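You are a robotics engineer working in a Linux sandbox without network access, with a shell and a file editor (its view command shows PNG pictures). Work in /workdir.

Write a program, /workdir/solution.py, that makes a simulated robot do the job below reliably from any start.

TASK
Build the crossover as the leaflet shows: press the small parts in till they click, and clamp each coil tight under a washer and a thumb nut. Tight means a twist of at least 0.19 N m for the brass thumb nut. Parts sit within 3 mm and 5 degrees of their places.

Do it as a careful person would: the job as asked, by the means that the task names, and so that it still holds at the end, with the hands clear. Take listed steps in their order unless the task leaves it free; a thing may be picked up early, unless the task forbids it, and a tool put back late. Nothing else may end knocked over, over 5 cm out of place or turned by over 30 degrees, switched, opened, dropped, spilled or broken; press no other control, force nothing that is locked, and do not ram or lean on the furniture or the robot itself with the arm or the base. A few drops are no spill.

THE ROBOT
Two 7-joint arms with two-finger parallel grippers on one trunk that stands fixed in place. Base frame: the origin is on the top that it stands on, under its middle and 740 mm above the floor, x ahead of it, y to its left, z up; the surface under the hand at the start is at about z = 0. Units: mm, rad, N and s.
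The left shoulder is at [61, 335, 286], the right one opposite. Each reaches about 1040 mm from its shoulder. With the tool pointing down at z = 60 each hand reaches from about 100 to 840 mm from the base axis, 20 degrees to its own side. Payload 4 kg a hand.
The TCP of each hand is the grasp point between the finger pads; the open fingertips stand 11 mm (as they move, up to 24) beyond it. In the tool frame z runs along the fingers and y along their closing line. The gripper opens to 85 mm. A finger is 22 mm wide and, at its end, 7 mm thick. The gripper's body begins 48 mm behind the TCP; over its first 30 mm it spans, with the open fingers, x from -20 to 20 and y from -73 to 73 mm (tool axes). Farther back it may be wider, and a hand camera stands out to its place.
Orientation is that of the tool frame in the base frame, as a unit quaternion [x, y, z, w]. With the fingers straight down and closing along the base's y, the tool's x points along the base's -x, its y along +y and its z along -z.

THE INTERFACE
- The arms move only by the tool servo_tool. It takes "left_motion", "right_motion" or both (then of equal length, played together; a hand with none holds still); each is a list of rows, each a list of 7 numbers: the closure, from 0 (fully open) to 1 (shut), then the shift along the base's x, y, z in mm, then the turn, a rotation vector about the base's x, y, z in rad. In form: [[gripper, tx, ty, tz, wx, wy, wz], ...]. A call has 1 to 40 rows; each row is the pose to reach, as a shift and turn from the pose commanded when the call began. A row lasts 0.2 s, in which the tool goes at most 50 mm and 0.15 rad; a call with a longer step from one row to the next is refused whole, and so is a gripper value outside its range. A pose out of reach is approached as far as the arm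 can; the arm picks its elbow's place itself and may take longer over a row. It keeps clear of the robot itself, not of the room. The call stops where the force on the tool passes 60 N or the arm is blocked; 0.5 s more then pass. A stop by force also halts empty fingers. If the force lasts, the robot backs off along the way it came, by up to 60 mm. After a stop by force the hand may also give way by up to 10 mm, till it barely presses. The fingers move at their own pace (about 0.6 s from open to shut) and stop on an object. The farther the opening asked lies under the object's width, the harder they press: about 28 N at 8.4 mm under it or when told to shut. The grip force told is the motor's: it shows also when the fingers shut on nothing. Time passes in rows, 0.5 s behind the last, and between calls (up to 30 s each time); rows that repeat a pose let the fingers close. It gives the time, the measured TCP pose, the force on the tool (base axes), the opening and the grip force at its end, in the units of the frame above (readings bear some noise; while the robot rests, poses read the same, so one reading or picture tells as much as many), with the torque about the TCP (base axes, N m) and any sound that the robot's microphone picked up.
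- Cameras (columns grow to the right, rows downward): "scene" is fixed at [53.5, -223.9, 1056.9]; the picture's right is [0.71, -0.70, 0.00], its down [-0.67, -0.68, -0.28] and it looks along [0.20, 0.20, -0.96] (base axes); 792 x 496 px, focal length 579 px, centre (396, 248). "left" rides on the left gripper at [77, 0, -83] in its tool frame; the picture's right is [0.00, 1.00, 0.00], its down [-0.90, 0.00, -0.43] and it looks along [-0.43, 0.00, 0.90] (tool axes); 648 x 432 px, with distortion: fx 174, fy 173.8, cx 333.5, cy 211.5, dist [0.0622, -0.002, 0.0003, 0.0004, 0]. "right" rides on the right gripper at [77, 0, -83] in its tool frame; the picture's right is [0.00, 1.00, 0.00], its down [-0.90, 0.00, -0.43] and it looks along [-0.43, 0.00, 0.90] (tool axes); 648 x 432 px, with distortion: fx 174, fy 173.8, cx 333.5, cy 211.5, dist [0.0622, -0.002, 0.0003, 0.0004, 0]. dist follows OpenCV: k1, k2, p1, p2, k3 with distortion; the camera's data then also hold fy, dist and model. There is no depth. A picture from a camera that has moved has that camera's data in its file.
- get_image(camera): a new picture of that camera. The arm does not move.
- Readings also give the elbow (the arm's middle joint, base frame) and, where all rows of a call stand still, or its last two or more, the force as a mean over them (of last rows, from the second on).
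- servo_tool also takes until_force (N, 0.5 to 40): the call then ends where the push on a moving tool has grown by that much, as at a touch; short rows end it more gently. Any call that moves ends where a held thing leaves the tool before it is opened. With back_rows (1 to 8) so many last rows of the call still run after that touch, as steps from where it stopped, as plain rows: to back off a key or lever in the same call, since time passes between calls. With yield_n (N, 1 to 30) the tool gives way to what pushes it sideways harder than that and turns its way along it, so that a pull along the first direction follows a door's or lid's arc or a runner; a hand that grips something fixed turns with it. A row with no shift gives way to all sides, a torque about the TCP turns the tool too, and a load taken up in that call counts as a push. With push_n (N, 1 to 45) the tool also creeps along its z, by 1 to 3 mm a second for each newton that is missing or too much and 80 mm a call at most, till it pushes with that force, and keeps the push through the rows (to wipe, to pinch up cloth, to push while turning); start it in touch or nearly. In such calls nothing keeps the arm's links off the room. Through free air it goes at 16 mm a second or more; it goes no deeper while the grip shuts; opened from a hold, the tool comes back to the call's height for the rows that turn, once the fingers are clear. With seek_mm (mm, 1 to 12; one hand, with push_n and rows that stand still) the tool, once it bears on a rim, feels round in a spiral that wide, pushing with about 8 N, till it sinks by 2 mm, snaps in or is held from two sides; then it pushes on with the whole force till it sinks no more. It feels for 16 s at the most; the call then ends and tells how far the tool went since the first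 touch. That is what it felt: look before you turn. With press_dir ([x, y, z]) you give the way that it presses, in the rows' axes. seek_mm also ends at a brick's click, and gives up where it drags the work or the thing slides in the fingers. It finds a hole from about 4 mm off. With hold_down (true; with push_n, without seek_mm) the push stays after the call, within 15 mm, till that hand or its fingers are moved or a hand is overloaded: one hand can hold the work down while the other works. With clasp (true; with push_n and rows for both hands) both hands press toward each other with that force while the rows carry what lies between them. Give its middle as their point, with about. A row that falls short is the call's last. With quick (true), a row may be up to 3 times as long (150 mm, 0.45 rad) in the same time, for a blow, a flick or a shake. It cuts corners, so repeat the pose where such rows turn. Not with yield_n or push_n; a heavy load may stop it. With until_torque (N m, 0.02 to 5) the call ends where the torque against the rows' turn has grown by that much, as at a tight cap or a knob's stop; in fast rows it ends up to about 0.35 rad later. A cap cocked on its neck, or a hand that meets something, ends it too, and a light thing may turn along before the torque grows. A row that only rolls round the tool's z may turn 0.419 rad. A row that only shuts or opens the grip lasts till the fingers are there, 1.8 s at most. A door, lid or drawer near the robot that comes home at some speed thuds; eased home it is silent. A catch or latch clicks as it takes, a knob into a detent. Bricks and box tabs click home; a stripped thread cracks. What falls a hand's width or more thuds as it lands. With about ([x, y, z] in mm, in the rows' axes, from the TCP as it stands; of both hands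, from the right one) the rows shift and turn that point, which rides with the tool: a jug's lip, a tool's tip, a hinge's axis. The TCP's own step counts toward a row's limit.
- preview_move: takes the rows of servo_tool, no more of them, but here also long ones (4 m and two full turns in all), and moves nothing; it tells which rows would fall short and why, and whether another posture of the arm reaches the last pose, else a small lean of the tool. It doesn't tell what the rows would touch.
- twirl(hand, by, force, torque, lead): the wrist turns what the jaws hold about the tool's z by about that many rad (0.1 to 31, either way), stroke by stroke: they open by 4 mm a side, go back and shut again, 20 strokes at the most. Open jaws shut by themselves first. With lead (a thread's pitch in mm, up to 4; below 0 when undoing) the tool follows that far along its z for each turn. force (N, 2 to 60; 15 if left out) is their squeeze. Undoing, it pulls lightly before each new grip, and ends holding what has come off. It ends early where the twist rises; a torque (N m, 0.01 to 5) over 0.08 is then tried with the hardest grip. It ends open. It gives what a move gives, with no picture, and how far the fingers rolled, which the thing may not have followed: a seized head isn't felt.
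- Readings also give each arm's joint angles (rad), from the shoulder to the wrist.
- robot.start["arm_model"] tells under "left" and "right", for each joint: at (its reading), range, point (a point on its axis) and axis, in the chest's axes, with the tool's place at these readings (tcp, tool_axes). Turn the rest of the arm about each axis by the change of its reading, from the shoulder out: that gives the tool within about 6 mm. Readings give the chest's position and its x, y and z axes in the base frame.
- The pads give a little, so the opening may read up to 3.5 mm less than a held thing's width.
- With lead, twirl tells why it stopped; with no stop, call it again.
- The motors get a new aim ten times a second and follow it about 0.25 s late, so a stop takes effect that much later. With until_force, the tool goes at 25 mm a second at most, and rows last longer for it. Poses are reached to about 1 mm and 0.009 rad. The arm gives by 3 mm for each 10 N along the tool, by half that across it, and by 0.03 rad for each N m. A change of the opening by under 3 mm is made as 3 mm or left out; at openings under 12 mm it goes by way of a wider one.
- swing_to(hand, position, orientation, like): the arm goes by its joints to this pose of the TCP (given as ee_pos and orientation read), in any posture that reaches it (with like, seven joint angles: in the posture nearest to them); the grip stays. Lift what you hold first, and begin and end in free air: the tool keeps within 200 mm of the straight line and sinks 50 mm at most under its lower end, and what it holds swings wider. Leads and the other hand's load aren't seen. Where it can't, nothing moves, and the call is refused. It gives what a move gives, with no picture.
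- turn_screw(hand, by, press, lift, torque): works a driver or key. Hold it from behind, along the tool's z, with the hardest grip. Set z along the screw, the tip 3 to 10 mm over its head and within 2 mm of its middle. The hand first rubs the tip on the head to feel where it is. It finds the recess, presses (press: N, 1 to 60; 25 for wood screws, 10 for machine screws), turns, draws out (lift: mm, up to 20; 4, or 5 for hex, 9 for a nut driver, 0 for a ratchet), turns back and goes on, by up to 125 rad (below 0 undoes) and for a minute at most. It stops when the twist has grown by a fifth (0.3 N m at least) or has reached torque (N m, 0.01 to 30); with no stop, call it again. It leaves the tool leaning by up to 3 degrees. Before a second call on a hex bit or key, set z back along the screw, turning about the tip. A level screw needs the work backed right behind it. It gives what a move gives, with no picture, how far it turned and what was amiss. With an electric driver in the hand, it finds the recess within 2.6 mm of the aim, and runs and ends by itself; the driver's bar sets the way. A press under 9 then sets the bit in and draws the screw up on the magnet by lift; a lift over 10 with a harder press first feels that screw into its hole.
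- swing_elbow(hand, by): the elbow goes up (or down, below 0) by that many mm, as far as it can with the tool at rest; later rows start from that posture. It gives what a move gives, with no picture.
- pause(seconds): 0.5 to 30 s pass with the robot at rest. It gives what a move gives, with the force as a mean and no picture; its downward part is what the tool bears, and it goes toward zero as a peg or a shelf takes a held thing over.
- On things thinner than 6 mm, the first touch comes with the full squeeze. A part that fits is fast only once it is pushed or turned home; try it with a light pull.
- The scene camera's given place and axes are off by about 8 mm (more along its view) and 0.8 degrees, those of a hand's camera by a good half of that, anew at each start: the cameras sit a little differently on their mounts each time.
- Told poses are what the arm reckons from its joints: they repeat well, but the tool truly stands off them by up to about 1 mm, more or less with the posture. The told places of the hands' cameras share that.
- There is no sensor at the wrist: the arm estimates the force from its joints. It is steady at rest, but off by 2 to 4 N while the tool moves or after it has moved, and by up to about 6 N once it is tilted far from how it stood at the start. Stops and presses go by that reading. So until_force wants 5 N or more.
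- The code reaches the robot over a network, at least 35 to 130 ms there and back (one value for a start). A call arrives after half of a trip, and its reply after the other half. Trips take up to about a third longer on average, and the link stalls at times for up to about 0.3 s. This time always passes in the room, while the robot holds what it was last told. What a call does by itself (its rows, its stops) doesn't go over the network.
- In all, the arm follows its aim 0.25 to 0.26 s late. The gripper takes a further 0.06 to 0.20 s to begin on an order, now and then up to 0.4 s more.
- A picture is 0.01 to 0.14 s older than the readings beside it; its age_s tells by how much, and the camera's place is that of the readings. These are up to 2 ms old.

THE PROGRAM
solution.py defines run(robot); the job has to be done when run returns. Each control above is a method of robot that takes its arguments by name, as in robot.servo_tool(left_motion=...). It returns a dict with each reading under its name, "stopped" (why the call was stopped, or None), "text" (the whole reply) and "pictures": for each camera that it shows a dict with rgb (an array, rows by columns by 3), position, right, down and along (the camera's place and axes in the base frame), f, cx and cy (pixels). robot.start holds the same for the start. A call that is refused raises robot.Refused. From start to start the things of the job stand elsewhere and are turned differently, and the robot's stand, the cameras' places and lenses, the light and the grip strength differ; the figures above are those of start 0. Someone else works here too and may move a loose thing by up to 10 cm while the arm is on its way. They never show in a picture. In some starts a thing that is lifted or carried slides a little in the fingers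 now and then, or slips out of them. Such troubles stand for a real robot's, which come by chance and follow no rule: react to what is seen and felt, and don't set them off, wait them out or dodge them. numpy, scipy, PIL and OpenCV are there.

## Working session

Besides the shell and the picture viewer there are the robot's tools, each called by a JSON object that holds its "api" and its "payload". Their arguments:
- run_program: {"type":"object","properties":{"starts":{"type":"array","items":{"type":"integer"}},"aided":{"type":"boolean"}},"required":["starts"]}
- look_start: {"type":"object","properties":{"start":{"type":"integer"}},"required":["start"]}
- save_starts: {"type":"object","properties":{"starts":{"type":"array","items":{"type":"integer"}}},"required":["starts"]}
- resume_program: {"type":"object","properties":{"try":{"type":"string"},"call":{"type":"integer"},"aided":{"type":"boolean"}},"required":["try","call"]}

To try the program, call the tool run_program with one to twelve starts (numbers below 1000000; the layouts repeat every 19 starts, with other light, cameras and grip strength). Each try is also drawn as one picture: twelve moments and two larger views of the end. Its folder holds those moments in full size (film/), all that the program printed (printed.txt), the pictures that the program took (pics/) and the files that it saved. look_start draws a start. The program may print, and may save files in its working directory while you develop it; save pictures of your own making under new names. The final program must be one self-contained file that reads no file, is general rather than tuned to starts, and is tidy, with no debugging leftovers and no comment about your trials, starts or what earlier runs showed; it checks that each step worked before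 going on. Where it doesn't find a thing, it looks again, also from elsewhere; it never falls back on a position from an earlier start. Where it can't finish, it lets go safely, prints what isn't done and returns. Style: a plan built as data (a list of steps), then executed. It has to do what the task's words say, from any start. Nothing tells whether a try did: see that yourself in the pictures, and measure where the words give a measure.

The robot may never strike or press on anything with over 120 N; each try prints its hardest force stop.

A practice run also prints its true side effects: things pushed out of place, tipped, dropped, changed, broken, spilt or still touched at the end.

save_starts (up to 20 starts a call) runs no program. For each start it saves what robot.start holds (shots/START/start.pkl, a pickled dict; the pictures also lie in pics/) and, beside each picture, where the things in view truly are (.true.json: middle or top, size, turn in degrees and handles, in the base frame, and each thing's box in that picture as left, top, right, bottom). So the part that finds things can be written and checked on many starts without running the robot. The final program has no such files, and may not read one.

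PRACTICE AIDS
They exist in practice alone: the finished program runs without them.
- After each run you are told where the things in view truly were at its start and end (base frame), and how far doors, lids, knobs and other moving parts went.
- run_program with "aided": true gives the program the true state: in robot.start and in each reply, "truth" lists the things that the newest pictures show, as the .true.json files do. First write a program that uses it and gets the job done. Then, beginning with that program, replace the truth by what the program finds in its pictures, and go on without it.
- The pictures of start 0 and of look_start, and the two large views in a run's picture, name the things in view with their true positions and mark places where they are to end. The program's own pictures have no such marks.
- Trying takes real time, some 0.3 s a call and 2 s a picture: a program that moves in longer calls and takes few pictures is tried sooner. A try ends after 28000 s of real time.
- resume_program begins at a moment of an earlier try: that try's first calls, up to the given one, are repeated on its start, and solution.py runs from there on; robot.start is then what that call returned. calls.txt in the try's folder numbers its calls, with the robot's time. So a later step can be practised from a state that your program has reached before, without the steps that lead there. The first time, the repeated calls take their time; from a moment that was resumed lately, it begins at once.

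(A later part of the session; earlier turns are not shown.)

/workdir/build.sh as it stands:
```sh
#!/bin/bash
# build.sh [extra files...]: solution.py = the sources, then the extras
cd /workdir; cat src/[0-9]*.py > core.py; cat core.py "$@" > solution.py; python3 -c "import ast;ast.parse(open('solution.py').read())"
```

```bash
cd /workdir && ls && cat fk.sh && wc -l src/* solution.py
```

```text
ba.py
build.sh
cam0.py
cams4.pkl
core.py
dev.py
drops.pkl
e1.py
e2.py
e3.py
ed.py
fake.py
fk.sh
lint.py
mkres.py
mont.py
o0.txt
o1.txt
p15.sh
p60.sh
pics
runs
scams.pkl
shots
sol_034.py
sol_037.py
solution.py
src
src_bak1
src_bak2
src_bak3
src_bak4
src_bak5
src_bak6
start0
t1.py
t10.py
t11.py
t12.py
t13.py
t14.py
t15.py
t16.py
t17.py
t18.py
t19.py
t2.py
t20.py
t21.py
t22.py
t23.py
t24.py
t25.py
t26.py
t27.py
t28.py
t29.py
t3.py
t30.py
t31.py
t32.py
t33.py
t34.py
t35.py
t36.py
t37.py
t38.py
t39.py
t4.py
t40.py
t41.py
t42.py
t43.py
t44.py
t45.py
t46.py
t47.py
t48.py
t49.py
t5.py
t50.py
t51.py
t52.py
t53.py
t54.py
t55.py
t56.py
t57.py
t58.py
t59.py
t6.py
t60.py
t61.py
t62.py
t63.py
t64.py
t65.py
t66.py
t67.py
t68.py
t69.py
t7.py
t70.py
t8.py
t9.py
tr.py
v
x1.py
x2.py
x3.py
x4.py
x5.py
x6.py
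x7.py
x8.py
xaid.py
xarm.py
xdrop.py
xexp.py
xexp2.py
xf.py
xlib.py
xlog.py
xres.py
xspy.py
xstate.py
xtruth.py
export OPENBLAS_NUM_THREADS=1; cd /workdir; ./build.sh
timeout 560 python3 fake.py $1 0 1 2 3 4 5 6 7 8 9 > v/f1.txt 2>&1 &
timeout 560 python3 fake.py $1 10 11 12 13 14 15 16 17 18 > v/f2.txt 2>&1; wait; cat v/f1.txt v/f2.txt | uniq | cut -c1-420
    16 src/00_head.py
    64 src/10_job.py
   229 src/20_geom.py
   117 src/30_arm.py
   195 src/40_vision.py
   192 src/50_hand.py
    87 src/55_world.py
   273 src/57_parts.py
   140 src/58_fallen.py
   330 src/60_plan.py
   423 src/70_build.py
  2066 solution.py
  4132 total
```

```bash
cd /workdir && cat src/00_head* src/10_job* src/20_geom* src/30_arm*
```

```text
"""Builds the loudspeaker crossover that the leaflet shows.

The hand cameras find the board, calibrate themselves on its print and find the loose parts.
Every path is tried on a model of the arm and the bench before it is driven. Units: mm, rad, N.
"""
import contextlib
import functools
import itertools
from collections import Counter, namedtuple

import cv2
import numpy as np
from scipy.optimize import least_squares, linear_sum_assignment
from scipy.spatial.distance import cdist
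from scipy.spatial.transform import Rotation

# ---------------------------------------------------------------- the job

# A part's own frame: x along it, z up as it sits on the board, the origin in its body's middle.
# grip is how far the fingertips stay above its underside, entry the height over its seat under which it can only be
# in its fitting, and pitch the spacing of its pins.
Kind = namedtuple("Kind", "name shape size colour grip entry pitch")
BLUE = Kind("blue capacitor", "tube", (30, 16, 16), "blue", 5, 7.4, 0)
YELLOW = Kind("yellow capacitor", "tube", (38, 20, 20), "yellow", 7, 7.4, 0)
RED = Kind("red capacitor", "tube", (46, 26, 26), "red", 9, 9, 0)
FUSE = Kind("fuse", "tube", (38, 12, 12), "white", 3, 5.7, 0)
RESISTOR = Kind("resistor", "block", (48, 13, 13), "white", 1.8, 4.5, 36)
PLUG = Kind("terminal plug", "block", (27, 15, 18), "green", 1.8, 4.5, 14)
LARGE_COIL = Kind("large coil", "disc", (54, 54, 26), "coil", 9, 7.3, 0)
SMALL_COIL = Kind("small coil", "disc", (42, 42, 20), "coil", 6, 7.3, 0)
WASHER = Kind("washer", "disc", (28, 28, 8), "white", 1.8, 7.3, 0)
NUT = Kind("thumb nut", "disc", (26, 26, 15), "brass", 4, 7.3, 0)
PIN_LENGTH = 8
HOLE_RADIUS = 3.8
NUT_HUB = 6
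FUSE_CAP = 8
THREAD_PITCH = 1.0
NUT_TORQUE = 0.3

# The leaflet's steps. A seat is the middle of the fitted part in the board's frame: x to the
# right as the print reads, y away from the reader, z above the bench.
Step = namedtuple("Step", "action kind fitting seat")
PLAN = [
    Step("press_in", BLUE, "3.3 uF", (0, -29, 24)),
    Step("press_in", YELLOW, "6.8 uF", (0, 12, 26)),
    Step("press_in", RED, "15 uF", (0, 58, 29)),
    Step("press_in", RESISTOR, "R1", (-80, -21, 27.5)),
    Step("press_in", RESISTOR, "R2", (82, -12, 27.5)),
    Step("press_in", FUSE, "2 A", (82, -58, 22)),
    Step("press_in", PLUG, "IN", (-80, -64, 30)),
    Step("press_in", PLUG, "OUT", (0, -67, 30)),
    Step("slide_on", LARGE_COIL, "left stud", (-80, 38, 25)),
    Step("slide_on", SMALL_COIL, "right stud", (82, 44, 22)),
    Step("slide_on", WASHER, "left stud", (-80, 38, 42)),
    Step("slide_on", WASHER, "right stud", (82, 44, 36)),
    Step("screw_on", NUT, "left stud", (-80, 38, 53.5)),
    Step("screw_on", NUT, "right stud", (82, 44, 47.5)),
]

# The board's drawing, and the fixed things of its bench, in the board's frame.
BOARD_TOP = 12
BOARD_HALF = (124.3, 84.3)
PRINTED_RINGS = [(-79.3, 37.45, 28.3), (81.35, 43.5, 22.4)]
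FITTING_TOPS = {"3.3 uF": 27, "6.8 uF": 28, "15 uF": 31, "2 A": 27, "R1": 21, "R2": 21, "IN": 21, "OUT": 21,
                "left stud": 53, "right stud": 47}
PLATE = (190, 350, -115, 115, 12)
BENCH_BOXES = [  # x from, x to, y from, y to, top
    (-125, 125, -85, 85, BOARD_TOP),
    (-140, -92, -100, -54, 9), (92, 140, -100, -54, 9),
    (-140, -92, 54, 100, 9), (92, 140, 54, 100, 9),
    PLATE,
    (434, 586, -140, 140, 12), (449, 600, -135, 135, 96),  # the next job's rack and its boards
    (575, 1500, 145, 400, 280), (620, 1500, -130, 145, 40),
    (-720, -540, -100, 400, 60), (-1500, -720, -100, 400, 280),  # the next bench's tray and tools
    (-3000, 3000, 350, 1000, 3000),  # the wall
]
WORK_AREA = (-540, 590, -425, 345)
LEAFLET_PROFILE = [(-96.5, 0), (38, 265), (66, 265), (96.5, 0)]
LEAFLET_HALF = 210

# ---------------------------------------------------------------- geometry

UP = np.array([0.0, 0.0, 1.0])
FINGERS_DOWN = np.diag([-1.0, 1.0, -1.0])


def spin(axis, angle):
    """The rotation matrix for a turn about a unit axis."""
    return cv2.Rodrigues(np.multiply(axis, float(angle)))[0]


def frame(position, rotation=np.eye(3)):
    result = np.eye(4)
    result[:3, :3], result[:3, 3] = rotation, position
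    return result


def level_frame(x, y, z, yaw):
    return frame((x, y, z), spin(UP, yaw))


def nudge(change):
    """A frame from a shift and a rotation vector."""
    return frame(change[:3], cv2.Rodrigues(np.array(change[3:6], float))[0])


def apply(transform, points):
    return np.asarray(points, float) @ transform[:3, :3].T + transform[:3, 3]


def inverse(transform):
    return np.linalg.inv(transform)


def turn_between(start, end):
    return cv2.Rodrigues(end @ start.T)[0].ravel()


def wrap(angle):
    return (angle + np.pi) % (2 * np.pi) - np.pi


def levelled(place):
    """A frame turned by as little as brings one of its axes upright."""
    up = place[2, :3]
    axis = np.sign(up) * (np.arange(3) == np.abs(up).argmax())
    return place @ frame((0, 0, 0), Rotation.align_vectors(up, axis)[0].as_matrix())


def unit(vector):
    return vector / np.linalg.norm(vector, axis=-1, keepdims=True)


def ramp(values, zero, one):
    return np.clip((values - zero) / (one - zero), 0, 1)


def heading(vector):
    return np.arctan2(vector[1], vector[0])


def level(angle):
    return np.array([np.cos(angle), np.sin(angle), 0.0])


def tool_frame(pose):
    """A tool pose is [x, y, z, yaw, tilt, roll]; a positive tilt leans the hand to its camera's side."""
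    turn = spin(UP, pose[3]) @ spin((1, 0, 0), pose[5]) @ spin((0, -1, 0), pose[4])
    return frame(pose[:3], turn @ FINGERS_DOWN)


def tool_pose(transform):
    yaw, roll, pitch = Rotation.from_matrix(transform[:3, :3] @ FINGERS_DOWN).as_euler("ZXY")
    return np.r_[transform[:3, 3], yaw, -pitch, roll]


def at_height(pose, z):
    return np.r_[pose[:2], z, pose[3:]]


def raised(pose, by):
    return at_height(pose, pose[2] + by)


def backed(pose, by):
    return np.r_[pose[:3] - by * tool_frame(pose)[:3, 2], pose[3:]]


def facing_like(pose, other):
    """The same pose, with its yaw told within half a turn of the other's."""
    return np.r_[pose[:3], other[3] + wrap(pose[3] - other[3]), pose[4:]]


def alike(pose, other):
    return all(np.abs(facing_like(other, pose) - pose) < (18, 18, 18, 0.2, 0.1, 1))


def between(waypoints, step=22.0, turn=0.13):
    """Closely spaced poses along the waypoints, without the first."""
    poses = []
    for start, end in zip(waypoints, waypoints[1:]):
        change = end - start
        count = np.ceil(max(np.linalg.norm(change[:3]) / step, np.linalg.norm(change[3:]) / turn, 1))
        poses += [start + change * f for f in np.arange(1, count + 1) / count]
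    return poses


def grid(*axes):
    return np.array(list(itertools.product(*axes)), float)


def ring(radius, z, count=32):
    angles = np.arange(count) * 2 * np.pi / count
    return np.c_[radius * np.cos(angles), radius * np.sin(angles), np.full(count, z)]


@functools.cache
def body_points(kind):
    """The corners of a part's body, in its own frame."""
    half = np.array(kind.size) / 2
    if kind.shape == "block":
        return grid(*[(-h, h) for h in half])
    if kind.shape == "disc":
        return np.vstack([ring(half[0], z, 48) for z in (-half[2], half[2])])
    return np.vstack([ring(half[1], x, 24) for x in (-half[0], half[0])])[:, ::-1]


@functools.cache
def symmetries(kind):
    """The turns after which a part is the same again."""
    if kind.shape == "disc":
        flips = (0,) if kind == NUT else (0, 2)
        turns = grid(flips, np.arange(16) / 4)
    else:
        turns = grid(np.arange(8) / 2 if kind.shape == "tube" else [0], (0, 2))
    return [frame((0, 0, 0), spin(UP, b) @ spin((1, 0, 0), a)) for a, b in turns * np.pi / 2]


def round_axis(kind):
    return {"tube": np.array([1.0, 0, 0]), "disc": UP, "block": np.zeros(3)}[kind.shape]


def lying_turn(kind):
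    """How a part usually lies on the bench."""
    return spin((1, 0, 0), np.pi / 2) if kind.pitch else np.eye(3)


def underside(kind, place):
    return apply(place, body_points(kind))[:, 2].min()


def pin_points(kind, out=PIN_LENGTH):
    return grid((-kind.pitch / 2, kind.pitch / 2), [0], [-kind.size[2] / 2 - out])


def outer_points(kind):
    return np.vstack([body_points(kind), pin_points(kind)]) if kind.pitch else body_points(kind)


# A solid is convex: rows [normal, offset], each at most the distance to it.

def solid_round(points, normals):
    normals = unit(np.asarray(normals, float))
    return np.c_[normals, -(np.asarray(points) @ normals.T).max(axis=0)]


def moved_solid(solid, transform):
    return solid @ inverse(transform)


ALL_ROUND = np.array([n for n in grid(*[(-1, 0, 1)] * 3) if n.any()])


def box_solid(x0, x1, y0, y1, top, bottom=-50):
    return solid_round(grid((x0, x1), (y0, y1), (bottom, top)), ALL_ROUND)


def column_solid(x, y, radius, top):
    points = np.vstack([ring(radius, z) for z in (-50, top)]) + (x, y, 0)
    return solid_round(points, np.vstack([ring(1, 0, 16), ring(1, 1, 8), [UP]]))


class Obstacles:
    """Solids, and the balls of the other arm. A ball is a row [x, y, z, radius]."""
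    FAR = 60.0

    def __init__(self, solids, balls=None):
        self.planes, self.balls = np.vstack(solids), balls
        self.counts = np.array([len(solid) for solid in solids])
        self.starts = np.cumsum(self.counts) - self.counts

    def clearance(self, balls):
        """The smallest gap to these balls, up to FAR."""
        middles, radii, normals = balls[:, :3], balls[:, 3:], self.planes[:, :3]
        low, high = (middles - radii).min(axis=0), (middles + radii).max(axis=0)
        bounds = (normals @ (high + low) - np.abs(normals) @ (high - low)) / 2 + self.planes[:, 3]
        near = np.maximum.reduceat(bounds, self.starts) < self.FAR
        gap = self.FAR
        if near.any():
            planes, counts = self.planes[np.repeat(near, self.counts)], self.counts[near]
            sides = middles @ planes[:, :3].T + planes[:, 3]
            gap = min(gap, (np.maximum.reduceat(sides, np.cumsum(counts) - counts, axis=1) - radii).min())
        if self.balls is not None:
            gap = min(gap, (cdist(middles, self.balls[:, :3]) - radii - self.balls[:, 3]).min())
        return gap

    def in_sight(self, eye, points):
        """For each point, whether no solid stands between it and the eye."""
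        if len(points) > 400:
            return np.concatenate([self.in_sight(eye, half) for half in np.array_split(points, 2)])
        start, end = self.planes @ np.r_[eye, 1], points @ self.planes[:, :3].T + self.planes[:, 3]
        share = start / (start - end + 1e-9)
        enters = np.maximum.reduceat(np.where(start > 0, np.where(end < 0, share, 2), 0), self.starts, axis=1)
        leaves = np.minimum.reduceat(np.where((start <= 0) & (end > 0), share, 1), self.starts, axis=1)
        return (enters >= leaves).all(axis=1)


def with_radius(points, radius):
    return np.c_[points, np.full(len(points), radius)]


def moved_balls(balls, transform):
    return np.c_[apply(transform, balls[:, :3]), balls[:, 3]]


def lowest_point(balls, pose):
    """The height of the lowest of some balls in the tool frame, at a pose of the tool."""
    return (apply(tool_frame(pose), balls[:, :3])[:, 2] - balls[:, 3]).min()

# ---------------------------------------------------------------- the robot's model

FULL_OPENING = 85.0
FINGER_HALF = 11.0
CAMERA_MOUNT = frame((77, 0, -83), spin((0, -1, 0), 0.445) @ spin(UP, np.pi / 2))
# The trunk, and the shoulders with the berth that the robot itself gives them.
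ROBOT_SOLIDS = [column_solid(0, 0, 49, 70), box_solid(-130, 70, -29, 29, 93, 68), column_solid(-25, 0, 22, 1200),
                column_solid(60, 330, 59, 380), column_solid(60, -330, 59, 380)]


def fingertip(opening):
    """How far the fingertips stand beyond the TCP; they swing on a 57 mm link."""
    return np.sqrt(57.1 ** 2 - (opening / 2 - 4.9) ** 2) - 32.8


@functools.cache
def hand_balls(opening):
    """Balls that cover the fingers, the gripper, its camera and the wrist, in the tool frame."""
    tip, half = fingertip(opening), opening / 2
    knuckle, elbow = np.array([0, half + 21, tip - 48]), np.array([0, 50 + 0.25 * half, -64 - 0.5 * half])
    links = np.linspace(knuckle, elbow, 4)
    finger = np.vstack([
        with_radius(grid(np.linspace(-11, 11, 6), (half, half + 3.5, half + 7), (tip, tip - 7)), 0),
        with_radius(grid((-6, 0, 6), [half + 6], (tip - 15, tip - 23, tip - 31)), 6),
        with_radius(grid((-10, 10), [half + 8], [tip - 45]), 10),
        with_radius(np.vstack([links + (x, 0, 0) for x in (-5, 5)]), 11)])
    return np.vstack([
        finger, finger * (1, -1, 1, 1),
        with_radius(grid([0], (-25, 0, 25), [-70]), 23),
        with_radius(grid([0], [0], [-122]), 43),
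        with_radius(grid([0], [0], (-160, -200, -240, -280, -310)), 49),
        with_radius(grid([-48], (-12, 12), (-87, -111)), 12),
        with_radius(grid((72, 88), (-11, 11), [-95]), 17),
        with_radius(grid([58], (-26, 0, 26), [-152]), 24)])


class Chain:
    """One arm's joints."""
    UPPER_ARM, FOREARM, WRIST = 421, 314, 309

    def __init__(self, start, hand):
        model = start["arm_model"][hand]
        chest = frame(start["chest position"], np.array(start["chest axes"]).T)
        self.zero = np.array(model["at"])
        self.low, self.high = np.array(model["range"]).T
        self.points = np.c_[apply(chest, model["point"]), np.ones(7)]
        self.axes = unit(np.array(model["axis"]) @ chest[:3, :3].T)
        self.twists = np.zeros((7, 4, 4))
        self.twists[:, :3, :3] = np.cross(np.eye(3), self.axes[:, None])
        self.twists[:, :3, 3] = np.cross(self.points[:, :3], self.axes)
        self.tool = chest @ frame(model["tcp"], np.array(model["tool_axes"]).T)
        self.shoulder = np.r_[self.points[0, :2], self.points[1, 2]]

    def forward(self, angles):
        """The tool frame, the joints' places and the joints' axes."""
        turns = (angles - self.zero)[:, None, None]
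        links = np.eye(4) + np.sin(turns) * self.twists + (1 - np.cos(turns)) * (self.twists @ self.twists)
        links = np.array(list(itertools.accumulate(links, np.matmul)))
        places = (links @ self.points[..., None])[:, :3, 0]
        return links[-1] @ self.tool, places, (links[:, :3, :3] @ self.axes[..., None])[..., 0]

    def allows(self, angles):
        """Whether the joints keep off their limits, and the elbow and the wrist aren't straight."""
        inside = (angles > self.low + 0.06) & (angles < self.high - 0.06)
        return inside.all() and angles[3] > 0.35 and abs(angles[5]) > 0.12

    def reach(self, angles, target):
        """The angles for a nearby tool frame, with the least joint motion; None if there are none."""
        for _ in range(8):
            tool, places, axes = self.forward(angles)
            miss = np.concatenate([(target[:3, 3] - tool[:3, 3]) / 300, turn_between(tool[:3, :3], target[:3, :3])])
            if np.abs(miss).max() < 0.004:
                return angles if self.allows(angles) else None
            jacobian = np.hstack([np.cross(axes, tool[:3, 3] - places) / 300, axes])
            change = jacobian @ np.linalg.solve(jacobian.T @ jacobian + 1e-5 * np.eye(6), miss)
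            if np.abs(change).max() > 0.5:
                return None
            angles = angles + change
        return None

    def rough_postures(self, pose):
        """Nearly the angles for a pose with the elbow on top, the wrist either way round."""
        tool = tool_frame(pose)
        way = tool[:3, 3] - self.WRIST * tool[:3, 2] - self.shoulder
        span, upper, fore = np.linalg.norm(way), self.UPPER_ARM, self.FOREARM
        if not 262 < span < 722:
            return []
        lean = np.arccos(way[2] / span) - np.arccos((upper ** 2 + span ** 2 - fore ** 2) / (2 * upper * span))
        bend = np.arccos((span ** 2 - upper ** 2 - fore ** 2) / (2 * upper * fore))
        arm = [heading(way) * self.axes[0, 2], lean, 0, bend]
        straight, _, axes = self.forward(np.r_[arm, 0, 0, 0])
        basis = np.array([np.cross(axes[5], axes[4]), axes[5], axes[4]])
        turn = basis @ tool[:3, :3] @ straight[:3, :3].T @ basis.T
        twist, roll = heading(turn[:, 2]), np.arctan2(turn[2, 1], -turn[2, 0]) * np.sign(axes[4] @ axes[6])
        flex = np.arccos(np.clip(turn[2, 2], -1, 1))
        return [np.r_[arm, wrap(twist + flip), flex * np.cos(flip), wrap(roll + flip)] for flip in (0, np.pi)]

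    def postures(self, pose):
        found = [self.reach(angles, tool_frame(pose)) for angles in self.rough_postures(pose)
                 if self.allows(angles) and abs(angles[4]) < 2.3]
        return [angles for angles in found if angles is not None]

    def upright(self, like, radius, height):
        """The posture with the fingers down at this radius and height, its first and last joints as given."""
        angles = self.rough_postures(np.r_[self.shoulder[:2] + (radius, 0), height, 0, 0, 0])[0]
        return np.r_[like[0], angles[1:6], like[6]]

    def link_balls(self, places):
        """Balls along the upper arm's outer half and the forearm."""
        shares = np.linspace(0, 1, 5)[:, None]
        return with_radius(np.vstack([places[a] + shares * (places[b] - places[a]) for a, b in ((2, 3), (3, 5))]), 62)

    def balls(self, angles):
        """Balls that cover the arm and its hand."""
        tool, places, _ = self.forward(angles)
        hand = [[0, 0, -20, 65], [0, 0, -70, 78], [50, 0, -110, 65], *hand_balls(0)[hand_balls(0)[:, 3] > 40]]
        return np.vstack([self.link_balls(places), moved_balls(np.array(hand), tool)])
```

```bash
cd /workdir && cat src/50_hand* src/55_world* 
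```

```text
# ---------------------------------------------------------------- driving a hand

HOVER = 36
SWING_STAGE = np.array([1.2, 1.2, 1.2, 1.2, 1.6, 1.2, 3.2])


class Failure(Exception):
    """The job can't go on."""


class Trouble(Failure):
    """Something didn't work this time; the step may be tried again."""


class Refusal(Trouble):
    """The robot refused a call, and nothing moved."""


class Shortfall(Trouble):
    """The arm didn't get to a pose, and has come back."""


class Hand:
    """One arm with its gripper and camera. The rig holds the newest readings."""

    def __init__(self, rig, name):
        self.rig, self.name = rig, name
        self.side = 1 if name == "left" else -1
        self.chain = Chain(rig.readings, name)
        self.aim_opening(self.opening)
        self.aim = self.tool  # the frame from which the next rows count
        self.mount = CAMERA_MOUNT
        self.bench = None    # the bench's colour as its camera sees it
        self.board = None    # the board's frame as this arm reckons it
        self.part = None     # what it holds
        self.held = None     # that part's frame in the tool frame
        self.origin = None   # and where it was taken from
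        self.berth = None    # its posture while the other hand works
        self.barred = []     # the poses that it didn't get to in this step

    def reading(self, what):
        return self.rig.readings[f"{self.name}_{what}"]

    @property
    def tool(self):
        return frame(self.reading("ee_pos"), Rotation.from_quat(self.reading("orientation")).as_matrix())

    @property
    def pose(self):
        return tool_pose(self.tool)

    @property
    def angles(self):
        return np.array(self.reading("joint angles"))

    @property
    def opening(self):
        return self.reading("grip_width")

    @property
    def other(self):
        return next(hand for hand in self.rig.hands if hand is not self)

    @property
    def parked(self):
        return self.berth is not None and np.linalg.norm(self.tool - self.chain.forward(self.berth)[0]) < 15

    def give_up_part(self):
        """Notes that the held part is about where the hand had it last, and gives it."""
        part, self.part = self.part, None
        part.place, part.doubted = self.tool @ self.held, True
        return part

    def look(self):
        picture = self.rig.robot.get_image(camera=self.name)["pictures"][self.name]
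        return View(picture, self.tool[:3, 3], self.opening, self.mount, self.bench)

    def call(self, control, target=None, **arguments):
        """Calls a control that moves this hand; rows count from its target, or from where it stopped."""
        reply = self.rig.call(control, **arguments)
        self.aim = self.tool if reply["stopped"] or target is None else target
        if self.part and self.opening < min(self.part.kind.size) - 4:
            part = self.give_up_part()
            part.place[2, 3] = 0
            raise Trouble(f"the {part.kind.name} slipped out of the fingers")
        return reply

    def servo(self, poses, **options):
        targets = [tool_frame(pose) for pose in poses]
        rows = [[self.closure, *(target[:3, 3] - self.aim[:3, 3]).tolist(),
                 *turn_between(self.aim[:3, :3], target[:3, :3]).tolist()] for target in targets]
        return self.call("servo_tool", targets[-1], **{f"{self.name}_motion": rows}, **options)

    def rows_to(self, pose, step):
        start = tool_pose(self.aim)
        poses = between([start, facing_like(pose, start)], step)
        return [poses[first:first + 20] for first in range(0, len(poses), 20)]

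    def check(self, reply):
        if reply["stopped"]:
            raise Trouble(f"the {self.name} hand stopped: {reply['stopped']}")

    def go(self, pose, step=22.0):
        """Goes straight to a pose through free air."""
        start = self.pose
        for _ in range(3):
            for poses in self.rows_to(pose, step):
                self.check(self.servo(poses))
            if np.linalg.norm(self.pose[:3] - pose[:3]) < 1.3:
                return
            self.aim = self.tool
        if np.linalg.norm(self.pose[:3] - pose[:3]) > 4:
            self.barred.append(pose)
            for poses in self.rows_to(start, step):
                self.check(self.servo(poses))
            raise Shortfall(f"the {self.name} hand fell short")

    def swing(self, angles, tool=None):
        """Goes by the joints to a posture, in stages that keep it on the straight line between the angles."""
        count = 1 + int(np.abs((angles - self.angles) / SWING_STAGE).max())
        stages = np.linspace(self.angles, angles, 1 + count)[1:]
        targets = [self.chain.forward(stage)[0] for stage in stages]
        targets[-1] = targets[-1] if tool is None else tool
        for stage, target in zip(stages, targets):
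            try:
                reply = self.call("swing_to", target, hand=self.name, position=target[:3, 3].tolist(),
                                  orientation=Rotation.from_matrix(target[:3, :3]).as_quat().tolist(),
                                  like=stage.tolist())
            except Refusal:
                for step in np.linspace(self.angles, stage, 7)[1:-1]:
                    self.go(tool_pose(self.chain.forward(step)[0]))
                self.go(tool_pose(target))
            else:
                self.check(reply)

    def drive(self, route, opening=None):
        """Follows a route; an empty hand may take another opening once it has risen."""
        if route.rise[2] > self.pose[2] + 1:
            self.go(route.rise)
        if opening is not None:
            self.set_opening(opening)
        try:
            for angles in route.postures[:-1]:
                self.swing(angles)
            self.swing(route.postures[-1], tool_frame(route.above))
        except Shortfall:
            self.barred.append(route.goal)
            raise
        if route.goal[2] < route.above[2] - 1:
            self.go(route.goal)

    def feel_to(self, pose, force=10, step=4.0):
        """Goes down to a nearby pose but stops at a touch, and then doesn't press; tells whether it touched."""
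        if any(self.servo(poses, until_force=force)["stopped"] for poses in self.rows_to(pose, step)):
            return True
        held_up = self.pose[2] > pose[2] + 2
        if held_up:
            self.servo([self.pose])
        return held_up

    def aim_opening(self, opening):
        """Sets the opening that the next rows ask for."""
        self.closure = float(np.clip(1 - opening / FULL_OPENING, 0, 1))

    def set_opening(self, opening):
        self.aim_opening(opening)
        self.servo([tool_pose(self.aim)])

    def grips(self, *widths):
        """Shuts the fingers, and tells whether they stopped on something of one of these widths."""
        self.set_opening(0)
        return any(-3.6 < self.opening - width < 1.6 for width in widths)

    def rise(self, by=HOVER):
        for poses in self.rows_to(raised(self.pose, by), 12.0):
            self.check(self.servo(poses))


class Rig:
    def __init__(self, robot):
        self.robot, self.readings = robot, robot.start
        self.clicked = False  # whether a part was heard to click since this was last cleared
        self.hands = [Hand(self, name) for name in ("left", "right")]

    def call(self, control, **arguments):
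        try:
            self.readings = getattr(self.robot, control)(**arguments)
        except self.robot.Refused as refusal:
            raise Refusal(f"{control} was refused: {refusal}") from None
        self.clicked |= any(word in str(self.readings.get("heard")) for word in ("snap", "click"))
        return self.readings

# ---------------------------------------------------------------- the bench and its parts

BENCH_TOP = np.array([[0.0, 0.0, 1.0, 0.0]])
PART_NORMALS = np.vstack([ALL_ROUND, spin(UP, np.pi / 8).dot(ring(1, 0, 8).T).T])


class Part:
    def __init__(self, kind, place, awkward=False, doubted=False):
        self.kind, self.place = kind, place
        self.awkward = awkward  # whether it lies on the board or leans on something
        self.doubted = doubted  # whether it has to be looked for before it is taken
        self.fitting = None     # where it is fitted, once it is

    @property
    def middle(self):
        return self.place[:3, 3]

    def solid(self):
        return moved_solid(solid_round(outer_points(self.kind), PART_NORMALS), self.place)


def part_balls(kind):
    points = outer_points(kind)
    points = points if kind.shape == "block" else points[::3]
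    return np.vstack([with_radius(points, 0), with_radius(points * (0, 1, 1), 0), [0, 0, 0, min(kind.size) / 2]])


def leaflet_points(leaflet, half=LEAFLET_HALF):
    return apply(leaflet, [(x, y, z) for x in (-half, half) for y, z in LEAFLET_PROFILE])


def fitting_solids(step):
    """A stud, a socket, or a clip's two cradles and two end posts."""
    (x, y, _), top = step.seat, FITTING_TOPS[step.fitting]
    length, width = np.array(step.kind.size[:2]) / 2
    if step.kind.shape == "disc":
        return [column_solid(x, y, 3.5, top)]
    if step.kind.shape == "block":
        return [box_solid(x - length, x + length, y - width, y + width, top)]
    return [box_solid(x + side * start, x + side * end, y - half, y + half, top) for side in (-1, 1)
            for start, end, half in ((length - 8.5, length - 2.5, width + 3.5), (length, length + 3, 3.5))]


class World:
    """What is known of the bench. Till the leaflet is measured, it gets all the room it may take."""

    def __init__(self, board):
        self.board, self.parts = board, []
        self.leaflet, self.leaflet_half = board @ frame((0, 195, 0)), LEAFLET_HALF + 100
        self.fixed = ROBOT_SOLIDS + [moved_solid(box_solid(*box), board) for box in BENCH_BOXES]
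        self.fittings = {step.fitting: [moved_solid(solid, board) for solid in fitting_solids(step)] for step in PLAN}

    def loose(self, kind=None):
        return [part for part in self.parts if part.fitting is None and kind in (None, part.kind)]

    def missing(self):
        return Counter(step.kind for step in PLAN) - Counter(part.kind for part in self.parts)

    def furniture(self):
        face = (0, LEAFLET_PROFILE[0][1] - LEAFLET_PROFILE[1][1], LEAFLET_PROFILE[1][0] - LEAFLET_PROFILE[0][0])
        normals = np.vstack([ALL_ROUND, grid((-200, 0, 200), [0], [0]) + face]) @ self.leaflet[:3, :3].T
        return self.fixed + [solid_round(leaflet_points(self.leaflet, self.leaflet_half), normals)]

    def solids(self, without=None, fitting=""):
        """Everything but the bench top; a part, or a fitting with what is on it, may be left out."""
        fittings = [solid for name, solids in self.fittings.items() if name != fitting for solid in solids]
        parts = [part.solid() for part in self.parts if part is not without and part.fitting != fitting]
        return self.furniture() + fittings + parts

    def screens(self):
        """What may hide a loose part from a camera."""
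        return Obstacles(self.furniture() + [part.solid() for part in self.parts if part.fitting])

    def on_board(self, point):
        return np.all(np.abs(apply(inverse(self.board), point)[:2]) < BOARD_HALF)

    def support(self, points):
        """The height of the bench, or of the board or plate on it, under each point."""
        x, y, _ = np.moveaxis(apply(inverse(self.board), points), -1, 0)
        return np.max([top * ((x0 < x) & (x < x1) & (y0 < y) & (y < y1))
                       for x0, x1, y0, y1, top in BENCH_BOXES if top <= BOARD_TOP], axis=0)

    def ground(self, step):
        """A grid of points on the work area."""
        points = plan_points(self.board, WORK_AREA[:2], WORK_AREA[2:], 0, step)
        points[..., 2] = self.support(points)
        return points
```

```bash
cd /workdir && cat src/60_plan*
```

```text
# ---------------------------------------------------------------- planning

# A route rises straight to a pose, swings through some postures to above its goal and comes straight down.
Route = namedtuple("Route", "rise postures above goal arrival")
Grasp = namedtuple("Grasp", "pose held width opening gap rank")
Move = namedtuple("Move", "hand part grasp route rest")   # rest: where it is laid down first, if at all
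SWING_LEVEL = 72
DETOURS = [(380, 170), (300, 230), (480, 200), (300, 340), (420, 340)]   # radius and height
LEVERS = np.array([600, 600, 300, 500, 300, 330, 90])
GRASP_TILTS = (0, -0.3, 0.3, -0.6, 0.6, -0.8, 0.75, -0.92, -1.04)
GRASP_SHIFTS = (0, 4, -4, 7.5, -7.5, 12, -12)
RESTING_TILTS = (-1.1, 0.8)
DROP = 14  # the most that a part is let fall where there is no other way to turn it over
OPEN_SPOT = np.array([220.0, 0.0, 0.0])  # where both hands reach with any lean


class Space:
    """The room that one hand has among some obstacles, with a given opening and load."""

    def __init__(self, hand, obstacles, opening, kind=None, held=None):
        self.hand, self.obstacles = hand, obstacles
        self.balls = hand_balls(opening)
        if kind is not None:
            self.balls = np.vstack([self.balls, moved_balls(part_balls(kind), held)])

    def gap(self, pose):
        return self.obstacles.clearance(moved_balls(self.balls, tool_frame(pose)))

    def arm_gap(self, angles):
        return self.obstacles.clearance(self.hand.chain.link_balls(self.hand.chain.forward(angles)[1]))

    def posture_gap(self, angles):
        tool, places, _ = self.hand.chain.forward(angles)
        return self.obstacles.clearance(np.vstack([moved_balls(self.balls, tool), self.hand.chain.link_balls(places)]))

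    def follow(self, angles, start, end, margin):
        """The angles after a straight move; None if the arm can't make it or the hand comes too near something."""
        for pose in between([start, end]):
            angles = self.hand.chain.reach(angles, tool_frame(pose))
            if angles is None or self.gap(pose) < margin or any(alike(pose, other) for other in self.hand.barred):
                return None
        return angles

    def can_swing(self, start, end):
        """Whether the straight line between two postures keeps clear and doesn't dip; it may leave a tight spot."""
        margin = min(16, self.posture_gap(start) - 1.5, self.posture_gap(end) - 1.5)
        line = np.linspace(start, end, 3 + int(np.abs(end - start) @ LEVERS / 30))
        heights = [self.hand.chain.forward(angles)[0][2, 3] for angles in (start, end, *line[2::5])]
        return (min(heights) > min(heights[:2]) - 25
                and all(self.posture_gap(angles) > max(margin, 2) for angles in (end, *line[4::8], *line[4:]))
                and all(self.posture_gap(angles) > margin for angles in line[:4]))

    def aloft(self, pose):
        """Poses near this one from which a swing may begin: if it can be, with hand and load above all parts."""
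        up = max(0, SWING_LEVEL - lowest_point(self.balls, pose))
        return [raised(pose, up), backed(pose, up / np.cos(pose[4])), raised(pose, up + 50), backed(pose, 50), pose]

    def ways(self, start, end):
        """Postures to go through between two others, the shortest ways first."""
        yield [end]
        middle = (start + end) / 2
        for stops in ([middle], [start, end], [start], [end], [start, np.r_[middle[:6], start[6]], end],
                      [start, np.r_[middle[:6], start[6]], np.r_[middle[:6], end[6]], end]):
            for radius, height in DETOURS:
                yield [self.hand.chain.upright(stop, radius, height) for stop in stops] + [end]

    def endings(self, goal, onward):
        """The poses and postures from which the hand can come straight to a goal, and go on from there."""
        for above in self.aloft(goal):
            found = []
            for angles in self.hand.chain.postures(above):
                arrival = self.follow(angles, above, goal, min(4, self.gap(goal) - 1))
                last = None if arrival is None else onward(arrival)
                if last is not None and min(self.arm_gap(arrival), self.arm_gap(last)) > 12:
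                    found.append((above, angles, arrival))
            if found:
                return found
        return []

    def route(self, start, angles, goal, onward=lambda angles: angles, endings=None, escapes=()):
        """A free way from a pose and its angles to a goal; None if there is none."""
        endings = sorted(endings or self.endings(goal, onward), key=lambda end: np.abs(end[1] - angles).sum())
        margin = min(4, self.gap(start) - 1)
        for (above, end, arrival), rise in itertools.product(endings, [*self.aloft(start), *escapes]):
            first = angles if np.allclose(rise, start) else self.follow(angles, start, rise, margin)
            for postures in self.ways(first, end) if first is not None else ():
                if all(self.can_swing(*leg) for leg in zip([first] + postures, postures)):
                    return Route(rise, postures, above, goal, arrival)
        return None


def escapes(pose):
    """Poses to which a cramped hand may first go straight: higher, aside and more upright."""
    shifts = grid((40, 120), (0, -80, 80), (0, -80, 80))[:, ::-1]
    return [np.r_[pose[:3] + shift, pose[3], lean * pose[4:]] for shift in shifts for lean in (0, 0.5, 1)]


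def in_reach(hand, pose):
    return any(map(hand.chain.allows, hand.chain.rough_postures(pose)))


def grip_lines(kind):
    """Where the jaws may close on a part: the line and its middle in the part's frame, the width and a cost."""
    middle = np.zeros(3)
    if kind.shape == "disc":
        return [(line, middle, kind.size[0], 0) for line in ring(1, 0, 16)[:8]] + [(UP, middle, kind.size[2], 0)]
    lines = [(line, middle, width, 0) for line, width in zip(np.eye(3), kind.size)]
    if kind.shape == "tube":
        lines += [(unit(np.array([0, side, 1])), middle, kind.size[1], 0) for side in (-1, 1)]
    if 0 < kind.pitch < 2 * FINGER_HALF:
        lines[2] = (UP, -UP * PIN_LENGTH / 2, kind.size[2] + PIN_LENGTH, 3)
    return lines


def grasp_poses(part):
    """Each way to set the pads on a part as it lies: the tool's pose, the part's width and a cost.
    Heights count from the closing line and square to it."""
    kind, rotation = part.kind, part.place[:3, :3]
    axis = rotation @ round_axis(kind)
    for line, middle, width, cost in grip_lines(kind):
        closing, middle = rotation @ line, apply(part.place, middle)
        if abs(closing[2]) > 0.45:
            continue
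        up = unit(UP - closing[2] * closing)
        heights = (apply(part.place, body_points(kind)) - middle) @ up
        lowest = heights.min() + 1.8
        curved = axis.any() and abs(axis[2]) < 0.7 and abs(axis @ closing) < 0.5
        deep = max(lowest, heights.max() - min(kind.size) + kind.grip)
        lows = [kind.grip - kind.size[1] / 2] if curved else [deep, 1]
        for sign, tilt, low in itertools.product((1, -1), GRASP_TILTS, lows):
            if low > heights.max() - 4.5 or kind.pitch and line[2] and abs(tilt) > 0.6:
                continue
            pose = np.array([*middle, heading(sign * closing) - np.pi / 2, tilt, np.arcsin(sign * closing[2])])
            tips = grid((-FINGER_HALF, FINGER_HALF), [0], [fingertip(width)]) @ tool_frame(pose)[:3, :3].T
            ahead = level(pose[3])
            pose[:3] += ahead * (FINGER_HALF * np.cos(tilt) * tilt - tips.mean(axis=0) @ ahead)
            pose[:3] += up * (max(low - curved * 2 * FINGER_HALF * abs(np.sin(tilt)), lowest) - (tips @ up).min())
            yield pose, width, cost + 2 * (low > lows[0]) + abs(tilt) * (2 if curved else 1)


def grasp_gap(hand, obstacles, pose, width, opening):
    """The room round the hand as it comes down open and as it shuts."""
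    gaps = [Space(hand, obstacles, opening).gap(raised(pose, up)) for up in (0, HOVER / 2, HOVER)]
    return min(gaps + [Space(hand, obstacles, width).gap(pose)])


def centred(held, planned):
    """A part's frame in the hand once the jaws have squared it and drawn it to their middle."""
    turn = turn_between(planned[:3, :3], held[:3, :3])[1]
    return frame((held[0, 3], planned[1, 3], held[2, 3]), spin((0, 1, 0), turn) @ planned[:3, :3])


def tool_poses_at(place, kind, held, tilts):
    """The tool's poses that bring a held part to a place, with the hand level and tilted within limits."""
    poses = []
    for symmetry in symmetries(kind):
        tool = place @ symmetry @ inverse(held)
        if tool[2, 2] < -0.3 and abs(tool[2, 1]) < 0.06:
            poses.append(tool_pose(tool))
    return [pose for pose in poses if tilts[0] <= pose[4] <= tilts[1]]


def seat_poses(step, board, held):
    if step.kind.shape == "tube" and abs(held[1, 0]) > 0.5 or step.kind.pitch and abs(held[1, 2]) > 0.5:
        return []
    tilts = (-0.1, 0.72) if step.kind.pitch else (-0.07, 0.07)
    return tool_poses_at(board @ frame(step.seat), step.kind, held, tilts)


def seat_hover(step):
    """How far over its seat a part clears the fitting."""
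    lowest = step.seat[2] + outer_points(step.kind)[:, 2].min()
    return FITTING_TOPS[step.fitting] + 7 - lowest


def resting_poses(place, kind, held, width, drop=DROP):
    """The tool's poses that lay a held part at a place, or let it fall the last bit where the hand can't go so low."""
    poses = tool_poses_at(place, kind, held, RESTING_TILTS)
    lifts = [2 - lowest_point(hand_balls(width + 8), pose) for pose in poses]
    return [raised(pose, max(lift, 0)) for pose, lift in zip(poses, lifts) if lift < drop]


def resting_turns(part):
    """How a part may be laid down: the usual way, a nut that is upside down on its rim, or else as it lies."""
    same = levelled(part.place)[:3, :3]
    halfway = [spin((1, 0, 0), np.pi / 2)] if part.kind == NUT and same[2, 2] < -0.5 else []
    return [lying_turn(part.kind), *halfway, same]


class Planner:
    """Chooses the hand, the grasp and, for a part that lies awkwardly, a better place to lay it."""

    def __init__(self, rig, world):
        self.rig, self.world = rig, world
        self.failed = []  # the moves that went wrong in this step

    def doubts(self, hand, pose):
        """What speaks against a grasp: a long turn, and like ones that failed."""
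        failed = sum(move.hand is hand and alike(move.grasp.pose, pose) for move in self.failed)
        return 0.1 * abs(wrap(pose[3] - hand.pose[3])) + 1.5 * failed

    def obstacles(self, hand, without=None, fitting="", more=(BENCH_TOP,)):
        """The other arm counts at its berth, since it goes there first."""
        return Obstacles(self.world.solids(without, fitting) + list(more), hand.other.chain.balls(hand.other.berth))

    def grasps(self, hand, part, without, wanted=lambda held: True, least_gap=1.2):
        """The wanted grasps that are in reach and have room, the best first."""
        obstacles, found = self.obstacles(hand, without, more=()), []
        for middle, width, cost in grasp_poses(part):
            if lowest_point(hand_balls(width) * (1, 1, 1, 1.1), middle) < 1 or not in_reach(hand, middle):
                continue
            for aside in GRASP_SHIFTS:
                pose = np.r_[middle[:3] + aside * np.cos(middle[4]) * level(middle[3]), middle[3:]]
                held = inverse(tool_frame(pose)) @ part.place
                if not wanted(held) or abs(aside) > 8 and (least_gap > 0 or width > 26):
                    break
                gap, play = max((min(grasp_gap(hand, obstacles, pose, width, width + play), play / 2), play)
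                                for play in (14, 10, 7, 5))
                if gap > least_gap:
                    rank = min(gap, 5, 3 * gap) - cost - 0.25 * abs(aside) - self.doubts(hand, pose)
                    found.append(Grasp(pose, held, width, width + play, gap, rank))
                if gap > 4 or gap < -9:
                    break
        return sorted(found, key=lambda grasp: -grasp.rank)

    def delivery(self, hand, part, held, width, start, angles, goals, hover, fitting=""):
        """The first goal to which the held part can be carried and lowered, with the route to above it."""
        carrying = Space(hand, self.obstacles(hand, part), width, part.kind, held)
        leaving = Space(hand, self.obstacles(hand, part, fitting), width + 8)

        def effort(goal):
            return min((np.abs(end - angles).sum() + 1.2 * abs(end[6]) for end in hand.chain.rough_postures(goal)
                        if hand.chain.allows(end)), default=np.inf)

        for goal in sorted(goals, key=effort):
            over = raised(goal, hover)
            if in_reach(hand, goal) and min(leaving.gap(goal), carrying.gap(over) - 2) > 1:
                route = carrying.route(start, angles, over, lambda end: leaving.follow(end, over, raised(goal, -1), -1))
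                if route:
                    return goal, route
        return None

    def approach(self, hand, part, without, grasp):
        """The route to the hover pose of a grasp that the arm can come down to; None if there is none."""
        space = Space(hand, self.obstacles(hand, without, more=(part.solid(), BENCH_TOP)), grasp.opening)
        hover = raised(grasp.pose, HOVER)
        return space.route(hand.pose, hand.angles, hover, lambda end: space.follow(end, hover, grasp.pose, -np.inf))

    def hands_for(self, point):
        return sorted(self.rig.hands, key=lambda hand: 60 * hand.parked - hand.side * point[1])

    def direct_move(self, step, part, without, least_rank, tries=4):
        for hand in self.hands_for(part.middle):
            def goals(held):
                return [pose for pose in seat_poses(step, hand.board, held) if in_reach(hand, pose)]

            for grasp in self.grasps(hand, part, without, goals)[:tries]:
                route = grasp.rank >= least_rank and self.approach(hand, part, without, grasp)
                if route and self.delivery(hand, without, grasp.held, grasp.width, route.goal, route.arrival,
                                           goals(grasp.held), seat_hover(step), step.fitting):
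                    return Move(hand, part, grasp, route, None)
        return None

    def free_places(self, part, near, turn):
        """Places with this turn on the bare bench and with room round them, the nearest first."""
        kind, obstacles = part.kind, Obstacles(self.world.solids(part))
        spots = apply(self.world.board, grid(np.arange(-360, 361, 40), np.arange(-330, 91, 40), [12]))
        spots = [spot for spot in spots if obstacles.clearance(with_radius([spot], 0)) > kind.size[0] / 2 + 24]
        spots.sort(key=lambda spot: np.linalg.norm((spot - near[:3])[:2]) + 0.5 * np.linalg.norm(spot - OPEN_SPOT))
        count = 12 if kind.pitch else 1 if abs(turn[2] @ round_axis(kind)) > 0.9 else 4
        return [frame((*spot[:2], np.abs(turn[2]) @ kind.size / 2), spin(UP, 2 * np.pi * k / count) @ turn)
                for spot in spots for k in range(count)]

    def carrying_move(self, part, grasps, places, drop=DROP, suits=lambda index: True):
        """A move that takes the part with one of the hands' grasps to the first of the places that suits."""
        def targets(hand, grasp):
            for index, place in enumerate(places):
                goals = [pose for pose in resting_poses(place, part.kind, grasp.held, grasp.width, drop)
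                         if in_reach(hand, pose)]
                if goals and suits(index):
                    yield place, goals

        grasps = [(hand, grasp) for hand, grasp in grasps
                  if places and resting_poses(places[0], part.kind, grasp.held, grasp.width, drop)]
        routes = ((hand, grasp, self.approach(hand, part, part, grasp)) for hand, grasp in grasps)
        for hand, grasp, route in itertools.islice((entry for entry in routes if entry[2]), 10):
            for place, goals in itertools.islice(targets(hand, grasp), 25):
                if self.delivery(hand, part, grasp.held, grasp.width, route.goal, route.arrival, goals, HOVER):
                    return Move(hand, part, grasp, route, place)
        return None

    def any_grasps(self, part, least_gap):
        grasps = [(hand, grasp) for hand in self.hands_for(part.middle)
                  for grasp in self.grasps(hand, part, part, least_gap=least_gap)]
        return sorted(grasps, key=lambda pair: -pair[1].rank)

    def resting_move(self, step, part):
        """A move to a place from where the part can go straight to its seat."""
        places = self.free_places(part, part.middle, lying_turn(part.kind))

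        @functools.cache
        def suits(index):
            return self.direct_move(step, Part(part.kind, places[index]), part, 3, tries=2) is not None

        return self.carrying_move(part, self.any_grasps(part, 1.2), places, 3, suits)

    def clearing_move(self, part, least_gap):
        """A move that only brings the part into the open, in front of the robot."""
        grasps = self.any_grasps(part, least_gap)
        for turn in resting_turns(part):
            places = [place for place in self.free_places(part, OPEN_SPOT, turn)
                      if np.linalg.norm(place[:3, 3] - part.middle) > 50]
            move = self.carrying_move(part, grasps, places)
            if move:
                return move
        return None

    def choose(self, step):
        parts = sorted(self.world.loose(step.kind),
                       key=lambda part: np.linalg.norm(part.middle - apply(self.world.board, step.seat)))
        ways = [lambda part: not part.awkward and self.direct_move(step, part, part, 1.5),
                lambda part: self.resting_move(step, part),
                lambda part: not part.awkward and self.direct_move(step, part, part, -5),
                lambda part: self.clearing_move(part, 1.2),
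                lambda part: self.clearing_move(part, -2)]
        for way, part in sorted(itertools.product(ways, parts), key=lambda pair: not pair[1].awkward):
            move = way(part)
            if move:
                return move
        return None
```

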